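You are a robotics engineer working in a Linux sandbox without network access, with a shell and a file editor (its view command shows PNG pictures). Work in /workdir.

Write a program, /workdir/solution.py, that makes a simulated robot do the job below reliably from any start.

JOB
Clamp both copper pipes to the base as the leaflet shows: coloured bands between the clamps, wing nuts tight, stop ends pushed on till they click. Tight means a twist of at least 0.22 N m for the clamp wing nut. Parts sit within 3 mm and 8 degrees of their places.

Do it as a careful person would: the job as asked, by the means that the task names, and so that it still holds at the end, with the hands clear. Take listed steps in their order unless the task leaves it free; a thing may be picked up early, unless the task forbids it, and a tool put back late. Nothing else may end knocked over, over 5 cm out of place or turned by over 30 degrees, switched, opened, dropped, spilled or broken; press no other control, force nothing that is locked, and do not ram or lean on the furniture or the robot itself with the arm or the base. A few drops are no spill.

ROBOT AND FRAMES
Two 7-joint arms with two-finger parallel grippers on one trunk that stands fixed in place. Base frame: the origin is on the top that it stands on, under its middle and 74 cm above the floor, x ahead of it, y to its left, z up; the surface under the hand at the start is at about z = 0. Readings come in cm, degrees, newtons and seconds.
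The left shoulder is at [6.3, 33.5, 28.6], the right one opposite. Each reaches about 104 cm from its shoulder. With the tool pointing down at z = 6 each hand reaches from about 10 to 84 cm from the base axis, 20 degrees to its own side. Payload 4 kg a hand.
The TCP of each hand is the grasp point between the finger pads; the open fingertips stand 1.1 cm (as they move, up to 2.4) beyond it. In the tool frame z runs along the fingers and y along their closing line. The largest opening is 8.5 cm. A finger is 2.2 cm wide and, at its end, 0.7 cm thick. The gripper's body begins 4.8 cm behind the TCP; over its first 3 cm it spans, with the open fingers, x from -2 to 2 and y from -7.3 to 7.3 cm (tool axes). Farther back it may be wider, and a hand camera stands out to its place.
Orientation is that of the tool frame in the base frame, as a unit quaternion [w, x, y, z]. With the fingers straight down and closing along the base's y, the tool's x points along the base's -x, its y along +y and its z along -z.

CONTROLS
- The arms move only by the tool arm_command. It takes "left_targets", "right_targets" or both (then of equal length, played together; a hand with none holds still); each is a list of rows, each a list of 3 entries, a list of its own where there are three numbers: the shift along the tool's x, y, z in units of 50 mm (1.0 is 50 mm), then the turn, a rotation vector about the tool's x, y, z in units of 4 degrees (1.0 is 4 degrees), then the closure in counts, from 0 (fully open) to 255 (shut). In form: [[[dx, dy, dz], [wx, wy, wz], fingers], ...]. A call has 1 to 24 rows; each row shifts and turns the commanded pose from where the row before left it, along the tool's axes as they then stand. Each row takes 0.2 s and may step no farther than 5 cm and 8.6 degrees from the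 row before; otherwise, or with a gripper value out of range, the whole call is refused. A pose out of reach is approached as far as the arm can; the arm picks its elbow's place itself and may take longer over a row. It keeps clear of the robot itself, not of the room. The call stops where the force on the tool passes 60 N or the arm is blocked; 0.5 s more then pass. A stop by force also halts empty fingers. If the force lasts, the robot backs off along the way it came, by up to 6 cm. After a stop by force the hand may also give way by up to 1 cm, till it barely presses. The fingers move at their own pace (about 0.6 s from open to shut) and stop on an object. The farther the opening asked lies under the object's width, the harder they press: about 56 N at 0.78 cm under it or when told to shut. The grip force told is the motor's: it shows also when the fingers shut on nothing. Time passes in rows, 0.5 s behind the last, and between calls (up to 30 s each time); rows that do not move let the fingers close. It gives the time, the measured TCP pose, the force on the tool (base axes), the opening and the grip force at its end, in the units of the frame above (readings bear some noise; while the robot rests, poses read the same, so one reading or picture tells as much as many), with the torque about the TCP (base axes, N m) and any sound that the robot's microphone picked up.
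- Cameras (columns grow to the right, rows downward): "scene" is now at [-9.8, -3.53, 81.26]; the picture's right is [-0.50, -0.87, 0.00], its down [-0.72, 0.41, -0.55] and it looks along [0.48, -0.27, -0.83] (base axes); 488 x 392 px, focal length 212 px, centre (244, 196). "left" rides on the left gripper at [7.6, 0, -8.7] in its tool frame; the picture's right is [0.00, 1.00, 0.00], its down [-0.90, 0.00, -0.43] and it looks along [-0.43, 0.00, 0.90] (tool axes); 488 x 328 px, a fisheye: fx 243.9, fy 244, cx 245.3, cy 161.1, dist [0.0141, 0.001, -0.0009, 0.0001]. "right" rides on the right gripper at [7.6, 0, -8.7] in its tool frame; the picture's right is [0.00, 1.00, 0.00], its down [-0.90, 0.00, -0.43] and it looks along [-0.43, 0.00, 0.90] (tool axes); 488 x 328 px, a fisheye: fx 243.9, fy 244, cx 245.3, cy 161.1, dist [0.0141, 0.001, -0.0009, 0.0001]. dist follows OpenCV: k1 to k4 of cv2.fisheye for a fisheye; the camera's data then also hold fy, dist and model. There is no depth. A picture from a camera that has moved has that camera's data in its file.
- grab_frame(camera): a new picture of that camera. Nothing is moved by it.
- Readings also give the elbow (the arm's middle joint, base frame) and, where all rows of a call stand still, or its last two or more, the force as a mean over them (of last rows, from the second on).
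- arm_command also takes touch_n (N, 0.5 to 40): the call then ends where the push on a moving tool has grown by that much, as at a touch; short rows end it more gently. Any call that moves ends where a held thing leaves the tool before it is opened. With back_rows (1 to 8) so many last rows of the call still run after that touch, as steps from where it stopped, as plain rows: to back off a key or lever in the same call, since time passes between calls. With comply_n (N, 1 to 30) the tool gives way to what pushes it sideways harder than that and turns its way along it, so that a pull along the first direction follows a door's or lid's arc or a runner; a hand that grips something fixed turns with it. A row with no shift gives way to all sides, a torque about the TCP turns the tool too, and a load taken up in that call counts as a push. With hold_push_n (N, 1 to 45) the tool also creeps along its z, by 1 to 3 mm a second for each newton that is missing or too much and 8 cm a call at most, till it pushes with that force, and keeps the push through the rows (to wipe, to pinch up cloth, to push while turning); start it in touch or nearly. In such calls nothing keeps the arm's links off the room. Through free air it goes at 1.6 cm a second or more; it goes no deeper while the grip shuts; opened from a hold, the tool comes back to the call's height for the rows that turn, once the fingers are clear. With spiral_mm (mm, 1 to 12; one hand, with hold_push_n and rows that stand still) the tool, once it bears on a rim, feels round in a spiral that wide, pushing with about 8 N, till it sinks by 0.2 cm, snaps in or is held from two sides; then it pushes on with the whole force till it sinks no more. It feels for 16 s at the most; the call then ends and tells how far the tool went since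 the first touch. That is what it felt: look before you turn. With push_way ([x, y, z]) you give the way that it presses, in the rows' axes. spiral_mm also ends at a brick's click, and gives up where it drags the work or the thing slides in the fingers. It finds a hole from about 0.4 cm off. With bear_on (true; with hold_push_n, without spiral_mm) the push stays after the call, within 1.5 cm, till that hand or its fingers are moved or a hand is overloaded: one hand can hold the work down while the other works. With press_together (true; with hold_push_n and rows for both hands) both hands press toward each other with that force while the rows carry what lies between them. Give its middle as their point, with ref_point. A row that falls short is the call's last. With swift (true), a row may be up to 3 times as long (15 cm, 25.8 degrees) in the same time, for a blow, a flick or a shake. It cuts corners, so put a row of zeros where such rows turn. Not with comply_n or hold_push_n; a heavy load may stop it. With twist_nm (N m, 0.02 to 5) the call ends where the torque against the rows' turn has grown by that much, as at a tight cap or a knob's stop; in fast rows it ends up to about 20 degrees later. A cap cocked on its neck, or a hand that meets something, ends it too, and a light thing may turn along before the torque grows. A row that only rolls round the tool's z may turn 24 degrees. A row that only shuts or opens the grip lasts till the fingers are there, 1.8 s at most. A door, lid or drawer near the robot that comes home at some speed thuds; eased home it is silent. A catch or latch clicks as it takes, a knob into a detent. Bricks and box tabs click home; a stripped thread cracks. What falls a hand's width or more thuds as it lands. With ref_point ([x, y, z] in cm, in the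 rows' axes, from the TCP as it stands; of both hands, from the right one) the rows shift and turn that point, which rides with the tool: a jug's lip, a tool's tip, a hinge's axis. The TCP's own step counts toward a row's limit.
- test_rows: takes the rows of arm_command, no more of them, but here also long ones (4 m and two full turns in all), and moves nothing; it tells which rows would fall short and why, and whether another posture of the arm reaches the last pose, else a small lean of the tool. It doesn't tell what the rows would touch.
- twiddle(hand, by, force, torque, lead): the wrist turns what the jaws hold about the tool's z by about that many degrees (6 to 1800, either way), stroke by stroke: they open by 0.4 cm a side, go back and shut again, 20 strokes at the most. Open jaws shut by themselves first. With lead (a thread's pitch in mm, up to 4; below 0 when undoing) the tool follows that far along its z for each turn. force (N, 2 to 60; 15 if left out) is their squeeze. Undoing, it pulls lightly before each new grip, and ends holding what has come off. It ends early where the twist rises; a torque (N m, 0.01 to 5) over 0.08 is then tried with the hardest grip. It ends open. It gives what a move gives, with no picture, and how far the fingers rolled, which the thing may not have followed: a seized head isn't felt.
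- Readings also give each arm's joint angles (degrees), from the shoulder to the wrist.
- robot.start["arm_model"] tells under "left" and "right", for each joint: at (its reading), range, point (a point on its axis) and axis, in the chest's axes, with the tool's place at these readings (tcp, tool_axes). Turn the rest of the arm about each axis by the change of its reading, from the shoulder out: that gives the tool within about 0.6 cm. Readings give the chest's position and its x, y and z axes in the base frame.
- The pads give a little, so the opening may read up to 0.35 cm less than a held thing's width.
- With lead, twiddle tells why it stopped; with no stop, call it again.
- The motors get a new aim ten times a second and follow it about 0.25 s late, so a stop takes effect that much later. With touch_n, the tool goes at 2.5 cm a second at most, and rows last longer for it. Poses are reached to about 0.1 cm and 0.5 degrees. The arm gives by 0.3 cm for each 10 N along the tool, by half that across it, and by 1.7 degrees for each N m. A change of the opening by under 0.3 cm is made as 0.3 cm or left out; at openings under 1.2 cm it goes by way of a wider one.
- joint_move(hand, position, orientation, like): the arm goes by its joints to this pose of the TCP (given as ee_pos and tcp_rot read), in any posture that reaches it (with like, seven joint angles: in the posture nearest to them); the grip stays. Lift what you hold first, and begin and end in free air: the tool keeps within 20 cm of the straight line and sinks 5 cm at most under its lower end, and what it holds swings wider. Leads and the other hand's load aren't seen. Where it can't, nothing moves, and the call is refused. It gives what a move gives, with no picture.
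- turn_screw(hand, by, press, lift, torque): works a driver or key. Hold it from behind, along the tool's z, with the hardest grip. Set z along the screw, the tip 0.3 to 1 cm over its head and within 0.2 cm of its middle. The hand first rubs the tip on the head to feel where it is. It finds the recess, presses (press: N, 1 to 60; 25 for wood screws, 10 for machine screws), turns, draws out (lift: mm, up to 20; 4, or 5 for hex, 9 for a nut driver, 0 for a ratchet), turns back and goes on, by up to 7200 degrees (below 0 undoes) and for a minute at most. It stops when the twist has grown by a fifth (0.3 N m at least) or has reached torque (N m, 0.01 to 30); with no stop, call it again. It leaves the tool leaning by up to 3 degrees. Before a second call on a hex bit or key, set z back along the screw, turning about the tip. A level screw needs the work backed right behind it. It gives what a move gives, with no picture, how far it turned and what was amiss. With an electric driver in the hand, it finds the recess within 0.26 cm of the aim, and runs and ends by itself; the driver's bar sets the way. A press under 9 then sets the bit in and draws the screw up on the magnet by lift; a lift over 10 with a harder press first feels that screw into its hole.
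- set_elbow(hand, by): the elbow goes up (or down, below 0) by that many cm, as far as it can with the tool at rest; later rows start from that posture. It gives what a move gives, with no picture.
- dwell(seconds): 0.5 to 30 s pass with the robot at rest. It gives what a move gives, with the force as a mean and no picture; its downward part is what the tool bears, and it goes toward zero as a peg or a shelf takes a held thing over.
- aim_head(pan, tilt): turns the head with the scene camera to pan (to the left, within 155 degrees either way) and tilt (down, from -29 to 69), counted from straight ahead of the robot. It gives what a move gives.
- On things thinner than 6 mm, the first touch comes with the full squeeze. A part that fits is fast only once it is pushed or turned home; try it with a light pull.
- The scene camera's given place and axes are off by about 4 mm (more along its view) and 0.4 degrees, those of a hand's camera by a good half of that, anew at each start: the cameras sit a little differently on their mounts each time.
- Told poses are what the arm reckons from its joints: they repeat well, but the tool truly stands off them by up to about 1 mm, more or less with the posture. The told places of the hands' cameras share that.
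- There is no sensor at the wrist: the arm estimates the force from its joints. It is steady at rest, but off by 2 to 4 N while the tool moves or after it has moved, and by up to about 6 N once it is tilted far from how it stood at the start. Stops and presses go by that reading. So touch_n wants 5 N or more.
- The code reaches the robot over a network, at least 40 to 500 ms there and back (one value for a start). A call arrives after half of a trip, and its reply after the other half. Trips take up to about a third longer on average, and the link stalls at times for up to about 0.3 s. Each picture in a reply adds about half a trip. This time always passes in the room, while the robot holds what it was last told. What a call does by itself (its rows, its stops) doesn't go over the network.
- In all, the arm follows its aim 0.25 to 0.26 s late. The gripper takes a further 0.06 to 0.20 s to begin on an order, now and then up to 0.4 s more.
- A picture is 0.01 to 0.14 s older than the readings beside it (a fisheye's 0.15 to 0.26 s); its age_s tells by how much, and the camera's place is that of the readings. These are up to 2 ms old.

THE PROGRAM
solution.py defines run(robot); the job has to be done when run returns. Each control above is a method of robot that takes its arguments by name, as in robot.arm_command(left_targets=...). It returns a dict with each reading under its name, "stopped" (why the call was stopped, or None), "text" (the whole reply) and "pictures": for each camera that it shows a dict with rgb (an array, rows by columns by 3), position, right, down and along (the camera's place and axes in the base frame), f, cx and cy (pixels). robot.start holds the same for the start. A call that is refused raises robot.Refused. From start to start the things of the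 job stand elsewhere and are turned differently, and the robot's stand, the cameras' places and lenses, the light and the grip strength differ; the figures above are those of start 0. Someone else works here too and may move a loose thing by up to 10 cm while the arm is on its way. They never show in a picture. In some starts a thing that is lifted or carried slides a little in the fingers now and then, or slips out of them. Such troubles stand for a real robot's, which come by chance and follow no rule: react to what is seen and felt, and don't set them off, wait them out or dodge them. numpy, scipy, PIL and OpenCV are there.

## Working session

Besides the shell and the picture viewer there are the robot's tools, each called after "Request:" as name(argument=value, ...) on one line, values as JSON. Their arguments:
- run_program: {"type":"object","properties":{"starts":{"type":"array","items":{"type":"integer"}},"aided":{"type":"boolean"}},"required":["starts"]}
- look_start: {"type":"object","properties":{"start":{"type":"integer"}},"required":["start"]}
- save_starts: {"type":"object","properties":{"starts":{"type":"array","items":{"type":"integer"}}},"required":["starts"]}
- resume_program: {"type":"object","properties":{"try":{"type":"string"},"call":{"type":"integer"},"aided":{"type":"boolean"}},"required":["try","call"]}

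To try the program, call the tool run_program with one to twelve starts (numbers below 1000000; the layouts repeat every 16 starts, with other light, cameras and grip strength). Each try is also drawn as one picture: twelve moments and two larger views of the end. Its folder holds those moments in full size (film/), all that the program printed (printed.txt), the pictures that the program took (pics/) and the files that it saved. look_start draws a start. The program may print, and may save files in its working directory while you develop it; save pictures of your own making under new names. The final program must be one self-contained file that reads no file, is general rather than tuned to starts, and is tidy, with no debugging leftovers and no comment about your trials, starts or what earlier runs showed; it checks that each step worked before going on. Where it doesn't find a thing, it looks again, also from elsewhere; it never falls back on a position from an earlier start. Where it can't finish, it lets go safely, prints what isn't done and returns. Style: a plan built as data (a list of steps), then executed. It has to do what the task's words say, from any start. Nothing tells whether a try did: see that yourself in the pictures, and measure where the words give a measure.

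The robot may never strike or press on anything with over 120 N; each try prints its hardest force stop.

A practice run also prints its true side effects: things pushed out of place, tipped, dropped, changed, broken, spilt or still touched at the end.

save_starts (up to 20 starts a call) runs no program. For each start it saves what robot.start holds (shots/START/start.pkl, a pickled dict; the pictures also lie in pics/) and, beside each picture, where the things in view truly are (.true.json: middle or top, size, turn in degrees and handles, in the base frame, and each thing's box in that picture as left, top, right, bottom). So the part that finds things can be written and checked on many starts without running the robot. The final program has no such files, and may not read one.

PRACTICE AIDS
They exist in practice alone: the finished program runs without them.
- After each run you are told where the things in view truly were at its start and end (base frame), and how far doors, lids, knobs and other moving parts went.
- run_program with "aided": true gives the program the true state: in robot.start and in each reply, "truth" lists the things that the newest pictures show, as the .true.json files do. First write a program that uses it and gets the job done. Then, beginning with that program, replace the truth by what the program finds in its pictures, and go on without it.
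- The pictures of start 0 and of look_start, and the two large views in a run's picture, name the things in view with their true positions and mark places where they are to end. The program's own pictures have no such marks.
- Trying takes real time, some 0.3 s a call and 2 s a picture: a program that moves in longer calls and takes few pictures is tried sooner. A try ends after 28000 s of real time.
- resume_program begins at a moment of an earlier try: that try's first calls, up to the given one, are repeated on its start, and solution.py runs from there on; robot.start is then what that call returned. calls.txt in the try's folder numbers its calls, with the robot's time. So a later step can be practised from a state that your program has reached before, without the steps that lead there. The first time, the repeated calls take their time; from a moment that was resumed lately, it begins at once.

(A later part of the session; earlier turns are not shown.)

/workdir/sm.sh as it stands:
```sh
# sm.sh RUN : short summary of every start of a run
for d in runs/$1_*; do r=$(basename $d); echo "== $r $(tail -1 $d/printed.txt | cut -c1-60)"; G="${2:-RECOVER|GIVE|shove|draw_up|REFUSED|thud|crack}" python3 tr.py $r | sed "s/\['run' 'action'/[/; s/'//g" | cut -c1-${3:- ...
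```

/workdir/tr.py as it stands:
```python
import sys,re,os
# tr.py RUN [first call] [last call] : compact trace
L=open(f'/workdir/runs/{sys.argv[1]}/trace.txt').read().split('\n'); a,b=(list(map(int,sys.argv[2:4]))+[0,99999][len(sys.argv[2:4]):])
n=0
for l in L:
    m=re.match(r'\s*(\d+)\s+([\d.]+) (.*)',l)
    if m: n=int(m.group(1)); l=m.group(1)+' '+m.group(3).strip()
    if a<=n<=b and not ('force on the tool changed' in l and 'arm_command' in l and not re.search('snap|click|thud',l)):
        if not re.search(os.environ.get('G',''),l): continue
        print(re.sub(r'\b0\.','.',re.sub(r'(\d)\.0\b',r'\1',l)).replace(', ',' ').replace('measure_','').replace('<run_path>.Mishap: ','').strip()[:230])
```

```bash
cd /workdir; sh sm.sh 042 | cut -c1-220 | head -120
```

```text
== 042_start155 Done.
510 draw_up True free 0 .45 .35 .29 .28 -.02 .33 .41 .58 o1.73 q[49 26 23 129 -22 28 -41]
516 draw_up True free -.03 .94 o1.76 q[82 48 78 131 -61 56 -157]
658 draw_up True free -.07 .34 .23 .26 .09 .2 .08 .42 .44 .54 o1.69 q[72 61 16 49 -15 71 -75]
707 shove True 39.5:6/-2 39.1:8/-2 38.9:9/-2 38.7:14/-3 38.5:16/-5 38.3:21/-7 37.9:20/-10 37.5:20/-10 37.6:-2/-9
781 shove True 4.9:-2/0 5.2:-5/1 5.3:-7/1 5.5:-12/1 5.6:-16/3 5.8:-19/4 6:-23/9 6.4:-22/10 6.6:-26/10 6.4:4/8
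== 042_start156 Done.
128 RECOVER the fingers did not close on the clamp shell as they should [ put_on fetch take grab fail]
534 draw_up True free -.11 .33 .26 .51 o1.6 q[63 32 8 113 -8 36 43]
665 draw_up True free -.04 .53 o1.6 q[72 42 12 92 -12 47 -35]
714 shove True 23.9:7/-1 23.6:8/-2 23.5:14/-2 23.2:17/-4 22.8:18/-5 22.5:19/-7 22.4:-3/-7
774 shove False -10.2:-6/2 -10.2:-12/2 -9.7:-8/2 -9.6:-13/2 -9.5:-17/4 -9.3:-22/6 -9.2:-24/9 -9:-27/11 -8.8:-31/13 -8.9:0/12
805 shove True -13.1:-11/1 -13:-17/3 -12.8:-22/6 -12.6:-26/10 -12.4:-28/16 -12.2:-35/20 -11.6:-30/22 -11.9:-5/18
== 042_start157 Done.
188 RECOVER stopped in row 4 (left hand): the held thing left the tool; the commanded pose is now the measured one [ put_on fetch take lift move play send]
472 draw_up True free -.13 .27 .3 .31 .21 .25 .17 .09 .56 o1.67 q[49 26 23 129 -21 29 -38]
481 RECOVER the wing nut is not seen where it was [ start_nut fetch take inspect fail]
511 RECOVER stopped in row 4 (right hand): the held thing left the tool; the commanded pose is now the measured one [ start_nut fetch take lift move play send]
688 draw_up True free .06 .7 o1.6 q[68 61 4 47 -4 72 -58]
739 shove False 39.6:8/-0 39.4:14/-1 38.9:12/-2 38.8:16/-3 38.6:19/-5 38.4:23/-8 38.1:26/-12 37.8:28/-16 37.7:32/-18 38:3/-13
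773 shove True 41.5:9/-2 41.4:14/-3 41.2:18/-4 41:19/-6 40.8:26/-9 40.6:28/-11 40.3:28/-16 40.1:32/-18 39.5:30/-19 39.8:6/-16
830 shove True 4:-4/2 4.1:-7/2 4.3:-10/2 4.4:-14/3 4.7:-16/4 5:-15/4 5:4/4
== 042_start158 Done.
458 draw_up True free .02 .28 .74 o1.68 q[48 26 21 129 -19 28 -34]
582 draw_up True free .09 .39 .34 .26 .37 .36 .64 .62 .66 o1.68 q[72 62 19 48 -18 72 2]
599 REFUSED joint_move it found no way there; nothing moved
655 shove True 39.3:1/-0 39:4/-0 38.9:10/-0 38.7:14/-2 38.3:14/-4 38:16/-4 38.1:-4/-4
708 shove True 4.3:-5/-0 4.7:-6/0 4.9:-9/1 5:-15/0 5.1:-19/2 5.3:-22/4 5.9:-20/5 5.8:2/5
== 042_start159 Done.
164 RECOVER the red pipe is not seen where it was [ put_on fetch take inspect fail]
182 RECOVER stopped in row 4 (left hand): the held thing left the tool; the commanded pose is now the measured one [ put_on fetch take lift move play send]
490 draw_up True free .09 .43 .38 .4 .32 .33 .32 .28 .64 .79 o1.68 q[24 26 -11 128 10 27 50]
512 REFUSED joint_move it found no way there; nothing moved
614 draw_up True free .07 .46 .49 .35 .37 .34 .18 .51 .59 .68 o1.68 q[68 61 5 48 -5 71 -27]
663 shove False 39.1:3/0 38.9:7/0 38.7:12/0 38.5:16/-3 38.3:18/-5 38:21/-8 37.9:25/-10 37.5:27/-15 37.9:-2/-10
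695 shove True 41.3:7/0 41.3:13/-0 41:18/-4 40.9:22/-6 40.6:25/-9 40.5:28/-12 39.9:24/-13 39.9:2/-13
769 shove True 3.7:-6/2 3.8:-13/2 3.8:-18/3 4.3:-18/4 4.6:-21/5 4.5:-1/5
== 042_start160 Done.
86 RECOVER the fingers did not close on the clamp shell as they should [ put_on fetch take grab fail]
484 draw_up True free -.28 .17 .12 .22 .3 o1.58 q[59 57 -14 60 13 65 3]
504 REFUSED joint_move it found no way there; nothing moved
601 draw_up True free -.03 .37 .56 o1.58 q[45 27 10 125 -10 29 -11]
648 shove True -1.4:7/-1 -1.6:8/-2 -1.9:12/-2 -2:16/-3 -2.1:20/-5 -2.3:24/-7 -2.6:24/-9 -3:27/-9 -2.9:0/-9
721 shove False -35.6:-5/1 -35.1:-7/2 -34.9:-12/2 -34.7:-16/4 -34.5:-19/6 -34.2:-22/10 -34:-24/13 -33.7:-28/17 -33.9:-1/16
755 shove True -38.1:-5/2 -38.1:-10/3 -37.9:-13/5 -37.7:-17/7 -37.5:-19/10 -37.3:-24/12 -37.2:-26/14 -36.6:-25/18 -36.4:-27/18 -36.7:-2/16
== 042_start161 Done.
529 draw_up True free .08 .56 .53 .64 o1.72 q[48 26 21 129 -19 28 -30]
649 draw_up True free .12 .21 .67 .6 .89 o1.68 q[73 62 20 48 -18 73 -3]
700 shove True 38.9:7/0 38.5:7/-0 38.2:10/-1 38.1:16/-2 37.8:20/-5 37.3:16/-5 37.3:0/-5
750 shove True 5:-2/1 5.2:-5/2 5.4:-9/1 5.5:-14/2 5.6:-18/3 6.1:-17/4 6.1:3/4
== 042_start162 Done.
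320 RECOVER stopped in row 4 (right hand): the held thing left the tool; the commanded pose is now the measured one [ put_on fetch take lift move play send]
492 RECOVER stopped in row 5 (right hand): the held thing left the tool; the commanded pose is now the measured one [ start_nut fetch take lift move play send]
614 draw_up True free -.08 .36 .52 o1.6 q[78 33 31 117 -28 37 -47]
763 draw_up True free -.14 .4 .36 .36 .33 .13 .08 .31 .31 .56 o1.68 q[77 42 20 93 -19 48 -69]
811 shove False 23.7:13/0 23.5:18/-2 23.2:21/-6 22.9:25/-10 22.7:29/-14 22.4:32/-18 22.6:4/-15
840 shove True 26.7:10/-0 26.6:14/-2 26.3:18/-6 26.1:22/-7 25.7:20/-10 25.5:23/-10 25.5:1/-10
898 shove True -11:-6/2 -10.9:-10/2 -10.3:-8/2 -10.3:-13/2 -10.2:-16/4 -10.1:-20/5 -9.8:-22/7 -9.7:-26/9 -9.5:-29/13 -8.9:-27/15 -9.1:0/12
== 042_start163 Done.
525 draw_up True free .1 .48 .57 .32 .88 o1.68 q[61 40 -3 95 3 45 11]
654 draw_up True free .01 .43 .4 .4 .17 .19 .53 .55 .56 .51 .64 o1.68 q[79 53 22 70 -20 61 -87]
699 shove True 33.3:6/-1 33.1:16/-2 32.9:21/-4 32.3:16/-5 32.3:-3/-5
735 RECOVER the pipes end is not seen where it was [ push_on feel_in line_up aim]
801 shove False -.1:-4/-1 -0:-9/-0 .5:-6/-1 .7:-12/0 .7:-16/1 .8:-20/4 1:-24/7 1.2:-26/10 1.3:-30/12 1.2:2/11
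832 shove True -3.1:-5/-0 -3:-12/2 -2.9:-18/5 -2.7:-21/8 -2.5:-26/13 -2.3:-31/18 -2.2:-36/21 -1.6:-33/22 -1.9:-2/18
== 042_start164 Done.
507 draw_up True free .18 .63 .43 .25 .26 .2 .46 .62 .7 .59 1.05 o1.67 q[54 58 -26 60 24 66 48]
629 draw_up True free .04 .43 .22 .53 .62 o1.6 q[47 27 12 125 -12 29 -6]
685 shove True -1.5:4/-3 -1.6:11/-3 -2.1:11/-4 -2.2:15/-4 -2.2:18/-5 -2.4:22/-7 -2.5:25/-9 -2.9:25/-10 -3.3:27/-11 -3.2:-2/-10
744 shove False -35.6:-10/1 -35.5:-14/3 -35:-11/4 -34.9:-16/4 -34.7:-20/7 -34.5:-23/8 -34.3:-28/10 -34:-31/13 -33.8:-31/17 -33.5:-36/19 -33.8:-4/16
778 shove True -37.9:-12/0 -37.9:-17/1 -37.8:-21/3 -37.6:-24/5 -37.3:-28/9 -37.1:-32/13 -36.9:-35/14 -36.4:-30/17 -36.3:-35/17 -36.5:-6/16
== 042_start165 Done.
111 RECOVER the fingers did not close on the clamp shell as they should [ put_on fetch take grab fail]
434 REFUSED joint_move it found no way there; nothing moved
535 draw_up True free -.25 .3 .49 o1.65 q[53 27 28 129 -26 30 -58]
552 RECOVER stopped in row 4 (left hand): the held thing left the tool; the commanded pose is now the measured one [ start_nut fetch take lift move play send]
695 draw_up True free .11 .6 .59 .62 .4 .44 .41 .25 .66 .91 o1.68 q[77 63 32 48 -29 74 -107]
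748 RECOVER the pipes end is not seen where it was [ push_on feel_in line_up aim]
827 shove True 39.2:6/-0 38.9:7/-1 38.6:13/-1 38.4:17/-4 38.1:20/-8 37.9:24/-10 37.4:22/-14 37:23/-14 37.3:2/-11
882 shove True 5.2:-2/-1 5.6:-3/-0 5.8:-8/-1 5.9:-13/-0 6:-16/0 6.3:-16/3 6.7:-18/3 6.7:3/3
== 042_start166 Done.
465 draw_up True free -.01 .51 .37 .4 .37 .48 .55 o1.6 q[60 56 -12 60 11 64 85]
583 draw_up True free .05 .55 .6 .5 .37 .29 .37 .51 .51 .56 .69 o1.72 q[58 29 26 125 -23 31 -41]
627 shove True -1.2:2/-3 -1.3:6/-3 -1.4:9/-4 -1.6:14/-5 -1.7:18/-7 -2.1:18/-9 -2.4:20/-10 -2.3:-3/-8
682 shove True -34.8:-11/2 -34.4:-10/2 -34.1:-14/2 -34:-18/4 -33.8:-21/6 -33.5:-24/7 -33.4:-29/9 -32.9:-26/11 -32.6:-28/11 -32.7:-2/11
```

```bash
cd /workdir; python3 tr.py 042_start157 300 700 | cut -c1-200; ls runs/042_start157 runs/042_start157/film; cat pic.py
```

```text
301 feel_in [-.06 -.04 .06][-.1 -.2 0] F[1 3 3] q[38 37 0 127 36 42 20] cpu 3
305 base [0 -.06 -.04][0 0 0] s1 at [33.18 21.96 -.03]
305 fitted True [-.03 .04 0][0 -.1 -.1] s0.95
305 STEP 9 put a cover plate on stud 1 cpu 65
305 choose plate [37.6 -9.6 .5] up[0 0 1] .95
312 inspect right plate [37.4 -9.5 .5] up[0 0 1] .86 moved [.2 .8]
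320 take right lean 0 open 7.49 q[37 26 0 113 0 41 -36] final
323 held [.03 -.01 -.15][-.7 -.9 -.4] s0.99 at [33.22 15.98 10.62]
323 base [-.15 .02 -.01][0 0 -.3] s0.98 at [33.03 21.98 -.04]
332 held [0 .01 0][0 0 0] s0.99 at [32.97 15.92 6.65]
332 base [0 .04 .06][0 0 .1] s0.98 at [33.03 22.03 .02]
337 feel_in [.04 .01 .18][0 -.2 0] F[-1 -1 1] q[59 49 -3 81 2 50 28] cpu 4
341 base [0 -.04 -.04][0 0 0] s0.99 at [33.02 21.99 -.03]
341 fitted True [.02 -.05 0][-.5 0 -.1] s0.98
341 STEP 10 put a cover plate on stud 2 cpu 72
341 choose plate [19.8 44.7 .5] up[0 0 1] .93
349 inspect left plate [19.8 44.8 .5] up[0 0 1] .92 moved [.1 .6]
355 take left lean 30 open 7.52 q[-7 22 0 134 23 51 18] final
359 held [-.07 -.05 -.05][0 0 0] s0.98 at [33.08 28.01 10.56]
359 base [.18 -.03 .01][0 0 .3] s0.99 at [33.2 21.96 -.02]
368 held [0 0 0][0 0 -.1] s0.98 at [33.14 27.96 6.72]
368 base [-.03 .04 .03][0 0 0] s0.99 at [33.18 22 .01]
374 feel_in [.02 -.01 .11][0 -.1 .1] F[0 1 3] q[38 36 0 126 35 43 21] cpu 4
378 base [.02 -.05 -.05][0 0 0] s0.99 at [33.2 21.96 -.04]
378 fitted True [.05 .11 0][.3 -.1 -.6] s0.99
378 STEP 11 start a wing nut on stud 1 cpu 80
378 choose nut [31.2 55.2 0] up[0 0 1] .81
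383 inspect left nut [31.3 55.2 0] up[0 0 1] .78 moved [.1 .6]
388 take left lean 0 open 3.88 q[-22 20 25 123 -13 40 52] final
392 held [-.18 .12 -.12][-.1 0 .2] s0.94 at [33.32 15.79 10.07]
392 base [-.09 .05 .03][0 0 0] s0.98 at [33.11 22 0]
397 held [-.03 -.01 -.02][.3 0 -.5] s0.91 at [33.14 15.95 6.2]
397 base [-.01 -.01 .04][0 0 0] s0.99 at [33.1 22 .03]
399 feel_in [.02 -.07 .05][-.2 -.1 -.2] F[0 0 2] q[34 24 2 128 -2 27 -120] cpu 4
405 STEP 12 tighten the wing nut on stud 1 cpu 85
410 base [.05 .09 -.1][0 0 .2] s1 at [33.15 22.09 -.07]
464 * arm_command stopped in row 5 (left hand): the torque grew by the amount asked; the
472 draw_up True free -.13 .27 .3 .31 .21 .25 .17 .09 .56 o1.67 q[49 26 23 129 -21 29 -38]
477 base [-.02 -.08 -.01][0 0 .3] s0.96 at [33.13 22.01 -.07]
477 fitted True [-.09 -.13 0][-.1 -.1 25.1] s0.88
477 STEP 13 start a wing nut on stud 2 cpu 87
477 choose nut [60.3 42.1 1] up[-.9 0 -.4] .83
481 RECOVER the wing nut is not seen where it was ['run' 'action' 'start_nut' 'fetch' 'take' 'inspect' 'fail']
483 STEP 13 start a wing nut on stud 2 cpu 91
498 search wing nut False
498 choose nut [43.3 -13.3 1] up[-.9 0 -.4] .90
505 inspect right nut [43.1 -13.3 1] up[-.9 0 -.4] .88 moved [.2 .7]
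511 * arm_command stopped in row 4 (right hand): the held thing left the tool; the comma
511 RECOVER stopped in row 4 (right hand): the held thing left the tool; the commanded pose is now the measured one ['run' 'action' 'start_nut' 'fetch' 'take' 'lift' 'move' 'play' 'send']
514 STEP 13 start a wing nut on stud 2 cpu 94
519 search wing nut True
519 choose nut [43.3 -14.6 1] up[-.9 0 -.4] .87
524 inspect right nut [43.3 -14.6 1] up[-.9 0 -.4] .88 moved [0 1.9]
529 take right lean 40 open 3.88 q[-9 29 -4 129 -71 40 -35] stage [43 -13 0]
531 held [-.03 .03 -.02][-.4 0 .6] s0.9 at [43.25 -14.53 11.04]
538 set_down nut [43 -13 0] up[0 0 1] .70
543 inspect right nut [43.1 -12.8 0] up[0 0 1] .77 moved [.2 1.3]
548 take right lean 0 open 3.88 q[30 28 2 106 -2 46 -115] final
552 held [.03 -.04 -.46][1.1 -.5 1.1] s0.86 at [33 27.95 10.46]
552 base [-.08 -.04 .09][0 0 -.2] s0.86 at [33.05 21.96 .02]
561 held [-.01 -.01 -.01][.2 0 -.3] s0.83 at [32.91 27.97 6.14]
561 base [0 0 .06][0 0 -.1] s0.85 at [33.06 21.96 .08]
568 feel_in [.05 -.28 .48][.5 -.2 -.9] F[2 1 8] q[64 59 -3 51 2 68 114] cpu 4
575 held [-.06 -.01 -.04][-.3 0 .4] s0.89 at [33.08 27.97 10.02]
575 base [.02 -.03 -.05][0 0 -.1] s0.94 at [33.07 21.93 .03]
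584 held [.01 .04 .01][-.2 0 .3] s0.83 at [33.09 27.85 6.06]
584 base [-.03 .03 .03][0 0 .1] s0.98 at [33.04 21.96 .06]
591 feel_in [.18 -.15 .35][.6 -.2 .8] F[4 0 8] q[64 60 -4 50 3 69 116] cpu 4
598 held [-.11 .02 -.08][.2 0 -.2] s0.9 at [33.12 28.01 10.08]
598 base [.04 0 -.05][0 0 -.1] s0.93 at [33.07 21.96 .02]
607 held [.13 .02 -.16][-.9 1.3 -.3] s0.83 at [32.95 28.02 6.4]
607 base [-.03 .02 .07][0 0 .1] s0.97 at [33.05 21.98 .08]
618 held [-.02 -.04 -.02][.3 0 -.4] s0.89 at [32.88 27.89 9.59]
618 base [.01 -.04 -.05][0 0 -.1] s0.93 at [33.06 21.94 .03]
625 held [-.02 .04 -.02][.1 0 -.2] s0.82 at [33.04 27.98 6.25]
625 base [-.02 .04 .06][0 0 .1] s0.96 at [33.04 21.98 .09]
628 * arm_command stopped in row 1 (right hand): it sank and bears again or is held fro
628 feel_in [-.21 .14 -.19][.4 -.8 -.2] F[-1 1 2] q[66 60 -3 51 5 67 112] cpu 9
634 STEP 14 tighten the wing nut on stud 2 cpu 117
639 base [-.16 .01 -.11][0 0 1] s0.94 at [32.88 21.99 -.02]
687 * arm_command stopped in row 23 (right hand): the torque grew by the amount asked; t
688 draw_up True free .06 .7 o1.6 q[68 61 4 47 -4 72 -58]
693 base [-.01 -.08 -.01][0 0 .1] s0.85 at [32.87 21.92 -.03]
693 fitted True [-.03 -.35 0][.1 -.1 4.5] s0.78
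693 STEP 15 clear the way for the stop ends cpu 119
693 STEP 16 push a stop end onto the red pipe cpu 119
693 choose end [14.1 12.4 1.6] up[0 0 1] .95
runs/042_start157:
calls.txt
film
film.png
log.pkl
pics
printed.txt
solution.py
trace.txt

runs/042_start157/film:
00_0s.png
01_48s.png
02_103s.png
03_159s.png
04_253s.png
05_392s.png
06_600s.png
07_781s.png
08_969s.png
09_1153s.png
10_1428s.png
11_1728s.png
import sys; sys.path.insert(0,'/workdir/dev')
from replay import *
# pic.py cols scale RUN:call[:x,y,w,h] ...  -> /tmp/m.png
cols,sc=int(sys.argv[1]),float(sys.argv[2]); ims=[]; C={}
for a in sys.argv[3:]:
    a=a.split(':'); run=a[0] or run
    if run not in C: C[run]=pictures(run,load(run))
    i=max(j for j in C[run] if j<int(a[1])); im=cv2.imread(C[run][i])[::-1,::-1]
    if len(a)>2: x,y,w,h=map(int,a[2].split(',')); im=im[y:y+h,x:x+w]
    im=cv2.resize(im,None,fx=sc,fy=sc,interpolation=cv2.INTER_CUBIC if sc>1 else cv2.INTER_AREA); cv2.putText(im,f'{run[-7:]} {i+1}',(4,12),0,.4,(0,255,255),1); ims.append(im)
from ov import sheet; sheet('/tmp/m.png',ims,cols)
```

```bash
cd /workdir; python3 pic.py 3 1.2 042_start157:378 :397 :410 :477 :552 :561 :575 :639 :693
```

```text
(no output)
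```

View /tmp/m.png

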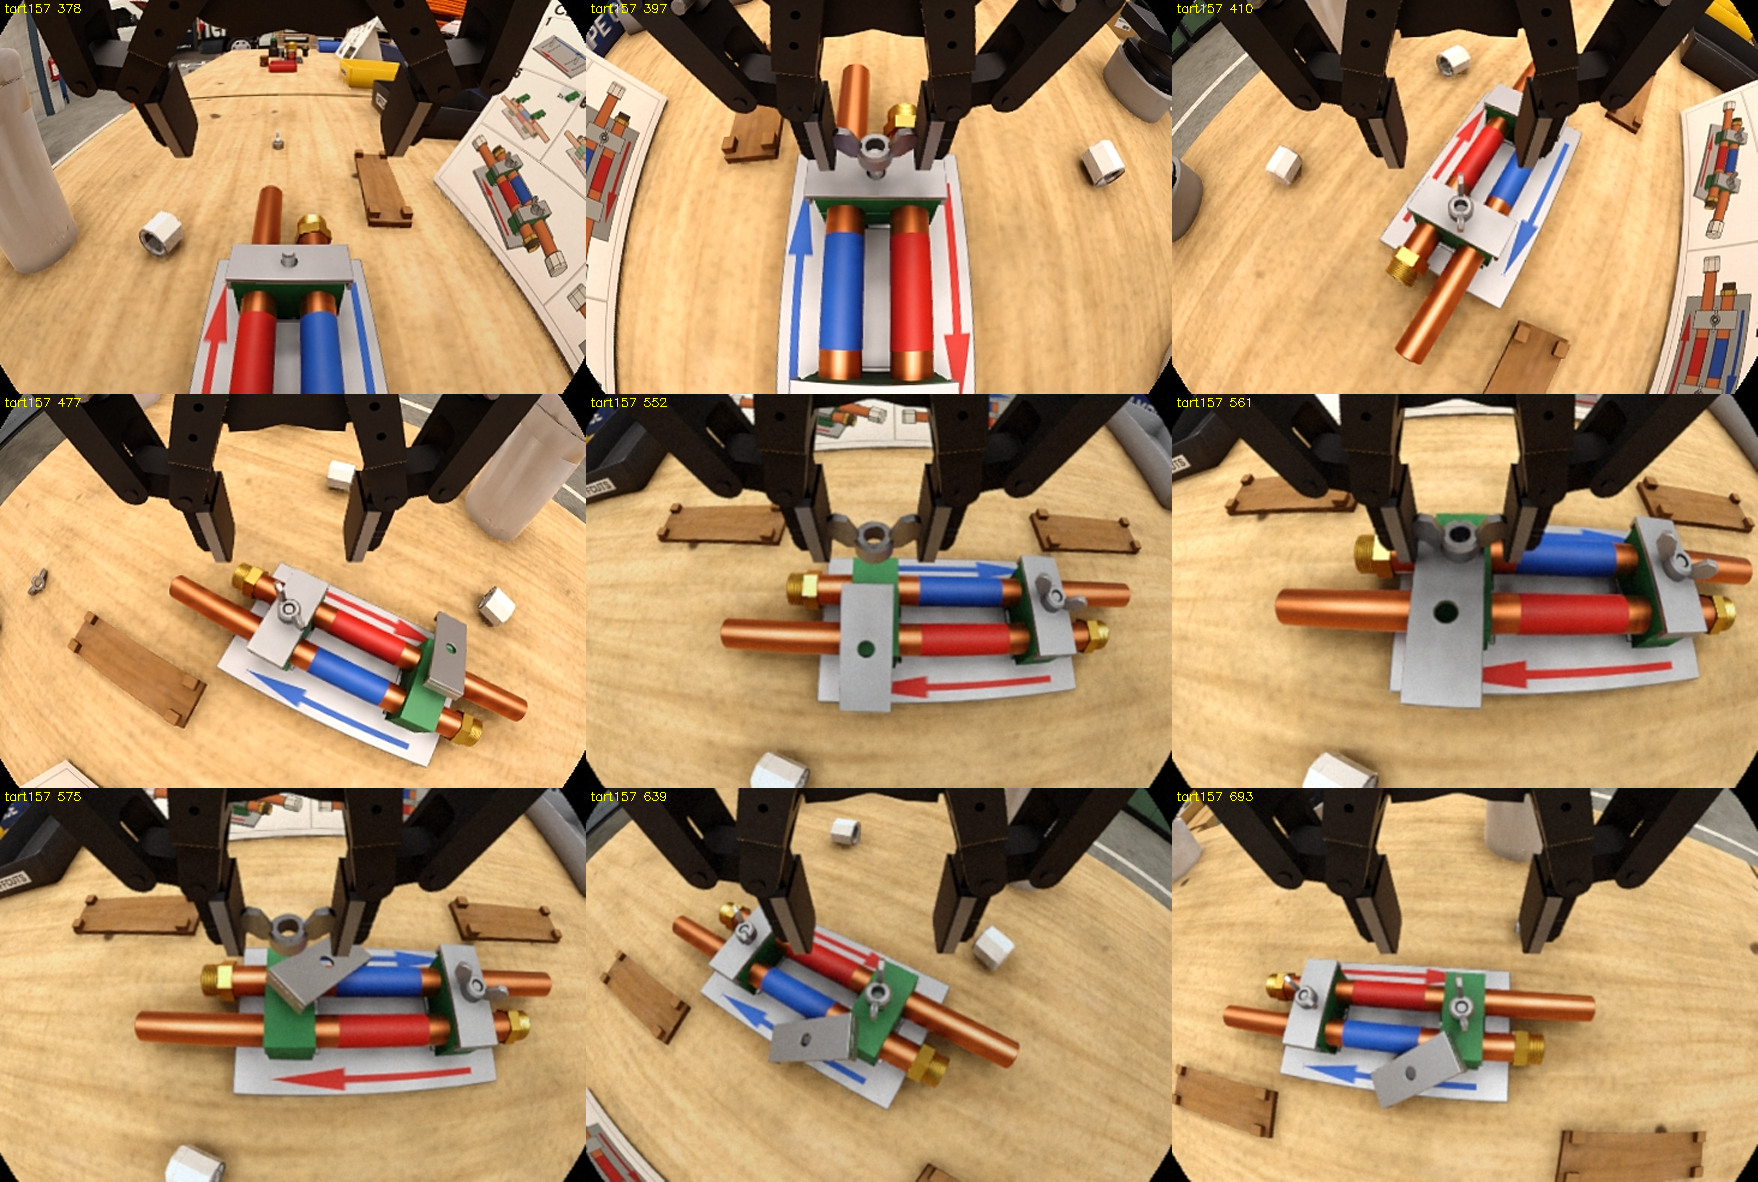

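```bash
cd /workdir; cat src/d_find.py
```

```text
# ---------------------------------------------------------------- finding parts

def tones_of(rgb):
    """Each pixel's tone, judged against the table's wood around it: the warmest of what is light in the picture."""
    red, green, blue = np.moveaxis(cv2.GaussianBlur(rgb, (0, 0), 0.6) + 4, -1, 0)
    traits = np.stack([(red - blue) / (red + blue), (red - green) / (red + green), np.log(red + green)], -1)
    wood = ((traits > (0.12, 0.01, 5)) & (traits < (0.45, 0.16, 7))).all(-1)
    if wood.any():
        wood &= traits[..., 2] >= np.percentile(traits[wood, 2], 80) - 0.3
        wood &= traits[..., 0] >= np.percentile(traits[wood, 0], 85)
    for _ in range(3):
        usual = np.median(traits[wood], 0) if wood.any() else np.zeros(3)
        wood = (np.abs(traits - usual) < (0.08, 0.04, 0.4)).all(-1)
    weighted = cv2.blur(np.dstack([traits * wood[..., None], wood]).astype(np.float32), (55, 55))
    local = (weighted[..., :3] + 0.02 * usual) / (weighted[..., 3:] + 0.02)
    warmer, redder, lighter = np.moveaxis(traits - local, -1, 0)
    glare = (red > 250) & (traits[..., 0] > 0.4 * usual[0])
    tones = np.full(red.shape, WOOD, np.uint8)
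    tones[(warmer + 0.17 * np.minimum(lighter, 0) < -0.09) & ~glare] = GREY
    tones[(redder > 0.08) & (warmer > 0.08)] = COPPER
    tones[(warmer > 0.2) & (redder < 0.07)] = BRASS
    tones[(lighter < -1.2) & (tones != COPPER)] = DARK
    tones[(green > 1.15 * red) & (green > 1.12 * blue)] = GREEN
    tones[(blue > 1.5 * red) & (blue > 1.15 * green)] = BLUE
    tones[(red > 1.9 * green) & (green < 1.4 * blue)] = RED
    return tones


def tone_credit():
    """What a pixel counts, by the tone expected (row) and the tone seen (column)."""
    credit = 0.5 + 0.5 * np.eye(8)
    credit[DARK] = credit[:, DARK] = credit[RED, COPPER] = 1
    credit[RED, (GREY, BLUE, DARK)] = credit[BLUE, (GREY, RED, COPPER, DARK)] = -0.5
    credit[WOOD] = credit[:, WOOD] = 0
    return credit


CREDIT = tone_credit()
ON_TABLE = (0.3, 0.3, 0.02, 0.2, 0.2, 6)


def grown(mask, pixels):
    size = 2 * int(round(pixels)) + 1
    return cv2.dilate(mask.astype(np.uint8), cv2.getStructuringElement(cv2.MORPH_ELLIPSE, (size, size))) > 0


class Finder:
    """Recognises parts that lie on the table in a view. `known` things (shape, pose) are masked out."""

    def __init__(self, view, known=()):
        self.view, self.known = view, list(known)
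        self.tones = tones_of(view.rgb)
        rows, columns = np.indices(self.tones.shape)
        self.pixels = np.stack([columns, rows], -1).astype(float)
        coarse = self.pixels[1::3, 1::3]
        hidden = view.cast(view.rays(coarse.reshape(-1, 2)), [view.gripper, *known])[1].reshape(coarse.shape[:2]) > 0
        hidden = cv2.resize(hidden.astype(np.uint8), tuple(view.size), interpolation=cv2.INTER_NEAREST)
        self.seen = view.inside(self.pixels, 1) & ~grown(hidden, 2)

    def blobs(self, tone):
        """Patches of a tone: their mask, place and area on the table."""
        mask = self.tones == tone
        if tone == GREY:
            mask = (mask | (self.tones == DARK)) & ~grown((self.tones == GREEN) | (self.tones == BLUE), 2)
        mask &= self.seen
        labels, _ = ndimage.label(ndimage.binary_fill_holes(grown(mask, 1)), np.ones((3, 3)))
        for label in np.flatnonzero(np.bincount(labels[mask], minlength=1) > 20):
            blob = ndimage.binary_fill_holes((labels == label) & mask)
            middle = self.pixels[blob].mean(0)
            place, right, below = self.view.on_level(middle + [(0, 0), (1, 0), (0, 1)], 1.0)
            yield blob, place, blob.sum() * length(np.cross(right - place, below - place))

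    def parts(self, kinds, near, within, possible=None):
        """The parts of these kinds that lie within a distance of a place, in a way that is `possible`."""
        found = []
        for tone in {kind.tone for kind in kinds}:
            for blob, place, area in self.blobs(tone):
                if length(place[:2] - near[:2]) < within:
                    steepness = unit(self.view.camera[:3, 3] - place)[2]
                    guesses = [guess for kind in kinds if kind.tone == tone and kind.area[0] < area < kind.area[1] / steepness
                               for guess in self.guesses(kind, blob)]
                    found += self.best(filter(possible, guesses), blob)
        return found

    def overlap(self, kind, frame, blob, pixels):
        """How well the silhouette covers the blob (0 to 1), the share of it in sight and the pixels of its own tone."""
        tones = self.view.cast(self.view.rays(pixels), [(kind.shape, frame)])[1] % 8
        at = tuple(np.round(pixels[:, ::-1]).astype(int).T)
        seen, shown = self.seen[at], tones != WOOD
        match = CREDIT[tones, self.tones[at]][seen].sum() / max((seen & (shown | blob[at])).sum(), 1)
        return match, seen[shown].sum() / max(shown.sum(), 1), pixels[seen & (tones == kind.tone)]

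    def guesses(self, kind, blob):
        """For each way to lie and each heading: the part laid over the blob."""
        view, middle = self.view, self.pixels[blob].mean(0)
        ground = view.on_level(self.pixels[blob], 1.0)[:, :2]
        axis = np.linalg.eigh(np.cov(ground.T))[1][:, 1]
        step = 90 if kind.shape.high[:2].max() > 8 else 15
        headings = np.degrees(np.arctan2(axis[1], axis[0])) + np.arange(0, 360, step)
        for rest, heading in itertools.product(kind.rests, headings):
            level = apply(rest, kind.shape.corners)[:, 2].mean()
            frame = pose(view.on_level(middle, level) * (1, 1, 0), Z * heading) @ rest
            for _ in range(2):
                corners = np.vstack([view.project(apply(frame, kind.shape.corners)), self.pixels[blob][::7]])
                match, _, own = self.overlap(kind, frame, blob, view.window(corners, 90 * step / 2)[0].reshape(-1, 2))
                if len(own):
                    frame = pose(view.on_level(middle, level) - view.on_level(own.mean(0), level)) @ frame
            yield Part(kind, frame, match)

    def best(self, guesses, blob):
        """Fit the likeliest guesses to the edges; returns a list of the best, or an empty one."""
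        tried, rated = [], []
        guesses = sorted(guesses, key=lambda guess: -guess.score)
        for guess in guesses:
            if guess.score < max(0.35, guesses[0].score - 0.15) or len(tried) == 8:
                break
            if any(other.kind is guess.kind and apart(other.pose, guess.pose @ symmetry)[1] < 25
                   and abs(other.centre[2] - guess.centre[2]) < 0.3 for other in tried for symmetry in guess.kind.symmetries):
                continue
            tried.append(guess)
            rated.append(self.rate(guess, blob))
        merit, part = max(rated, key=lambda pair: pair[0], default=(0, None))
        return [part] if merit > 0 else []

    def rate(self, guess, blob):
        view, shape, frame = self.view, guess.kind.shape, guess.pose
        for reaches in ((3, 2), (1.5, 1.5)):
            outline = Outline(view, shape, frame, self.known)
            if len(outline.points) < 12:
                return 0, guess
            frame = nudged(frame, fit([outline], frame, ON_TABLE, reaches=reaches), np.eye(4))
        corners = np.vstack([view.project(apply(frame, shape.corners)), self.pixels[blob][::7]])
        pixels = view.window(corners, 5000, 6)[0].reshape(-1, 2)
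        match, in_sight, _ = self.overlap(guess.kind, frame, blob, pixels)
        at = tuple(np.round(pixels[:, ::-1]).astype(int).T)
        wood = (self.tones[at] == WOOD)[self.seen[at]].mean()
        if match < 0.38 or in_sight < 0.6 or wood < 0.2:
            return 0, guess
        edges = (outline.strength(frame, 0.6) - 0.3) * len(outline.points) * outline.spacing / np.sqrt(blob.sum())
        score = in_sight * (match + outline.support(frame)) / 2
        if guess.kind is CAP and facing(view, frame) < 0:
            frame = frame @ REVERSED
        return match + 0.06 * edges, Part(guess.kind, frame, score)


def facing(view, frame):
    """1 if the end in sight bears out a stop end's pose, -1 if it is the other end, 0 if neither is in sight."""
    eye = apply(inv(frame), view.camera[None, :3, 3])[0]
    end, across = np.sign(eye[0]), np.linspace(-1.2, 1.2, 25)
    if unit(eye - 1.42 * end * X)[0] * end < 0.2:
        return 0
    spots = grid([1.42 * end], across, across)
    spots = spots[length(spots[:, 1:] * (1, 1.35)) < 1.21]
    light = np.log(np.maximum(sample(view.rgb, view.project(apply(frame, spots))).sum(-1), 0) + 10)
    terms = np.c_[spots, spots[:, 2] ** 2]
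    plain = np.std(light - terms @ np.linalg.lstsq(terms, light, rcond=None)[0]) < 0.06
    return end if plain else -end


def tone_match(view, shape, frame, others):
    """How well the picture's tones bear out a shape at a pose, where the other things don't hide it (0 to 1)."""
    pixels = view.window(view.project(apply(frame, shape.corners)), 3000)[0].reshape(-1, 2)
    _, faces, first = view.cast(view.rays(pixels), [(shape, frame), view.gripper, *others])
    own = (first == 0) & (faces > 0) & view.inside(pixels)
    seen = tones_of(view.rgb)[tuple(np.round(pixels[own, ::-1]).astype(int).T)]
    return (seen == faces[own] % 8).sum() / max((seen != DARK).sum(), 50)


def track(view, shape, frame, ranges, spread, others=(), axes=None, slack=1.0):
    """Find a shape near a pose by its edges. Returns its pose and the share of its outline that is borne out.

    `ranges` holds, for the three shifts and the three turns (in `axes`, else the shape's own),
    how far to search to either side and in what steps.
    """
    axes = frame if axes is None else axes
    steps = [np.arange(-round(far / step), round(far / step) + 1) * step for far, step in ranges]
    shifts = pose(grid(*steps[:3]) @ axes[:3, :3].T)
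    scale = view.focal[0] / length(frame[:3, 3] - view.camera[:3, 3])
    blur = max(1.0, 0.5 * scale * max(step * (far > 0) for far, step in ranges[:3]))

    def scanned(turn):
        tilted = nudged(frame, (0, 0, 0, *turn), axes)
        outline = Outline(view, shape, tilted, others)
        merit = outline.strength(shifts @ tilted, blur) if len(outline.points) >= 20 else np.zeros(1)
        return merit.max(), shifts[merit.argmax()] @ tilted

    def refined(guess):
        for reaches in ((2 * blur + 2, blur + 1.5), (2, 1.5), (1.5, 1.5)):
            outline = Outline(view, shape, guess, others)
            if len(outline.points) < 20:
                return guess, 0.0
            guess = nudged(guess, fit([outline], guess, spread, axes, reaches), axes)
        return guess, outline.support(guess, slack)

    scans = sorted(map(scanned, grid(*steps[3:])), key=lambda scan: -scan[0])
    results = [refined(guess) for guess in [frame] + [guess for _, guess in scans[:3]]]
    return max(results, key=lambda result: result[1] - np.dot(apart(result[0], frame), (0.01, 0.001)))
```

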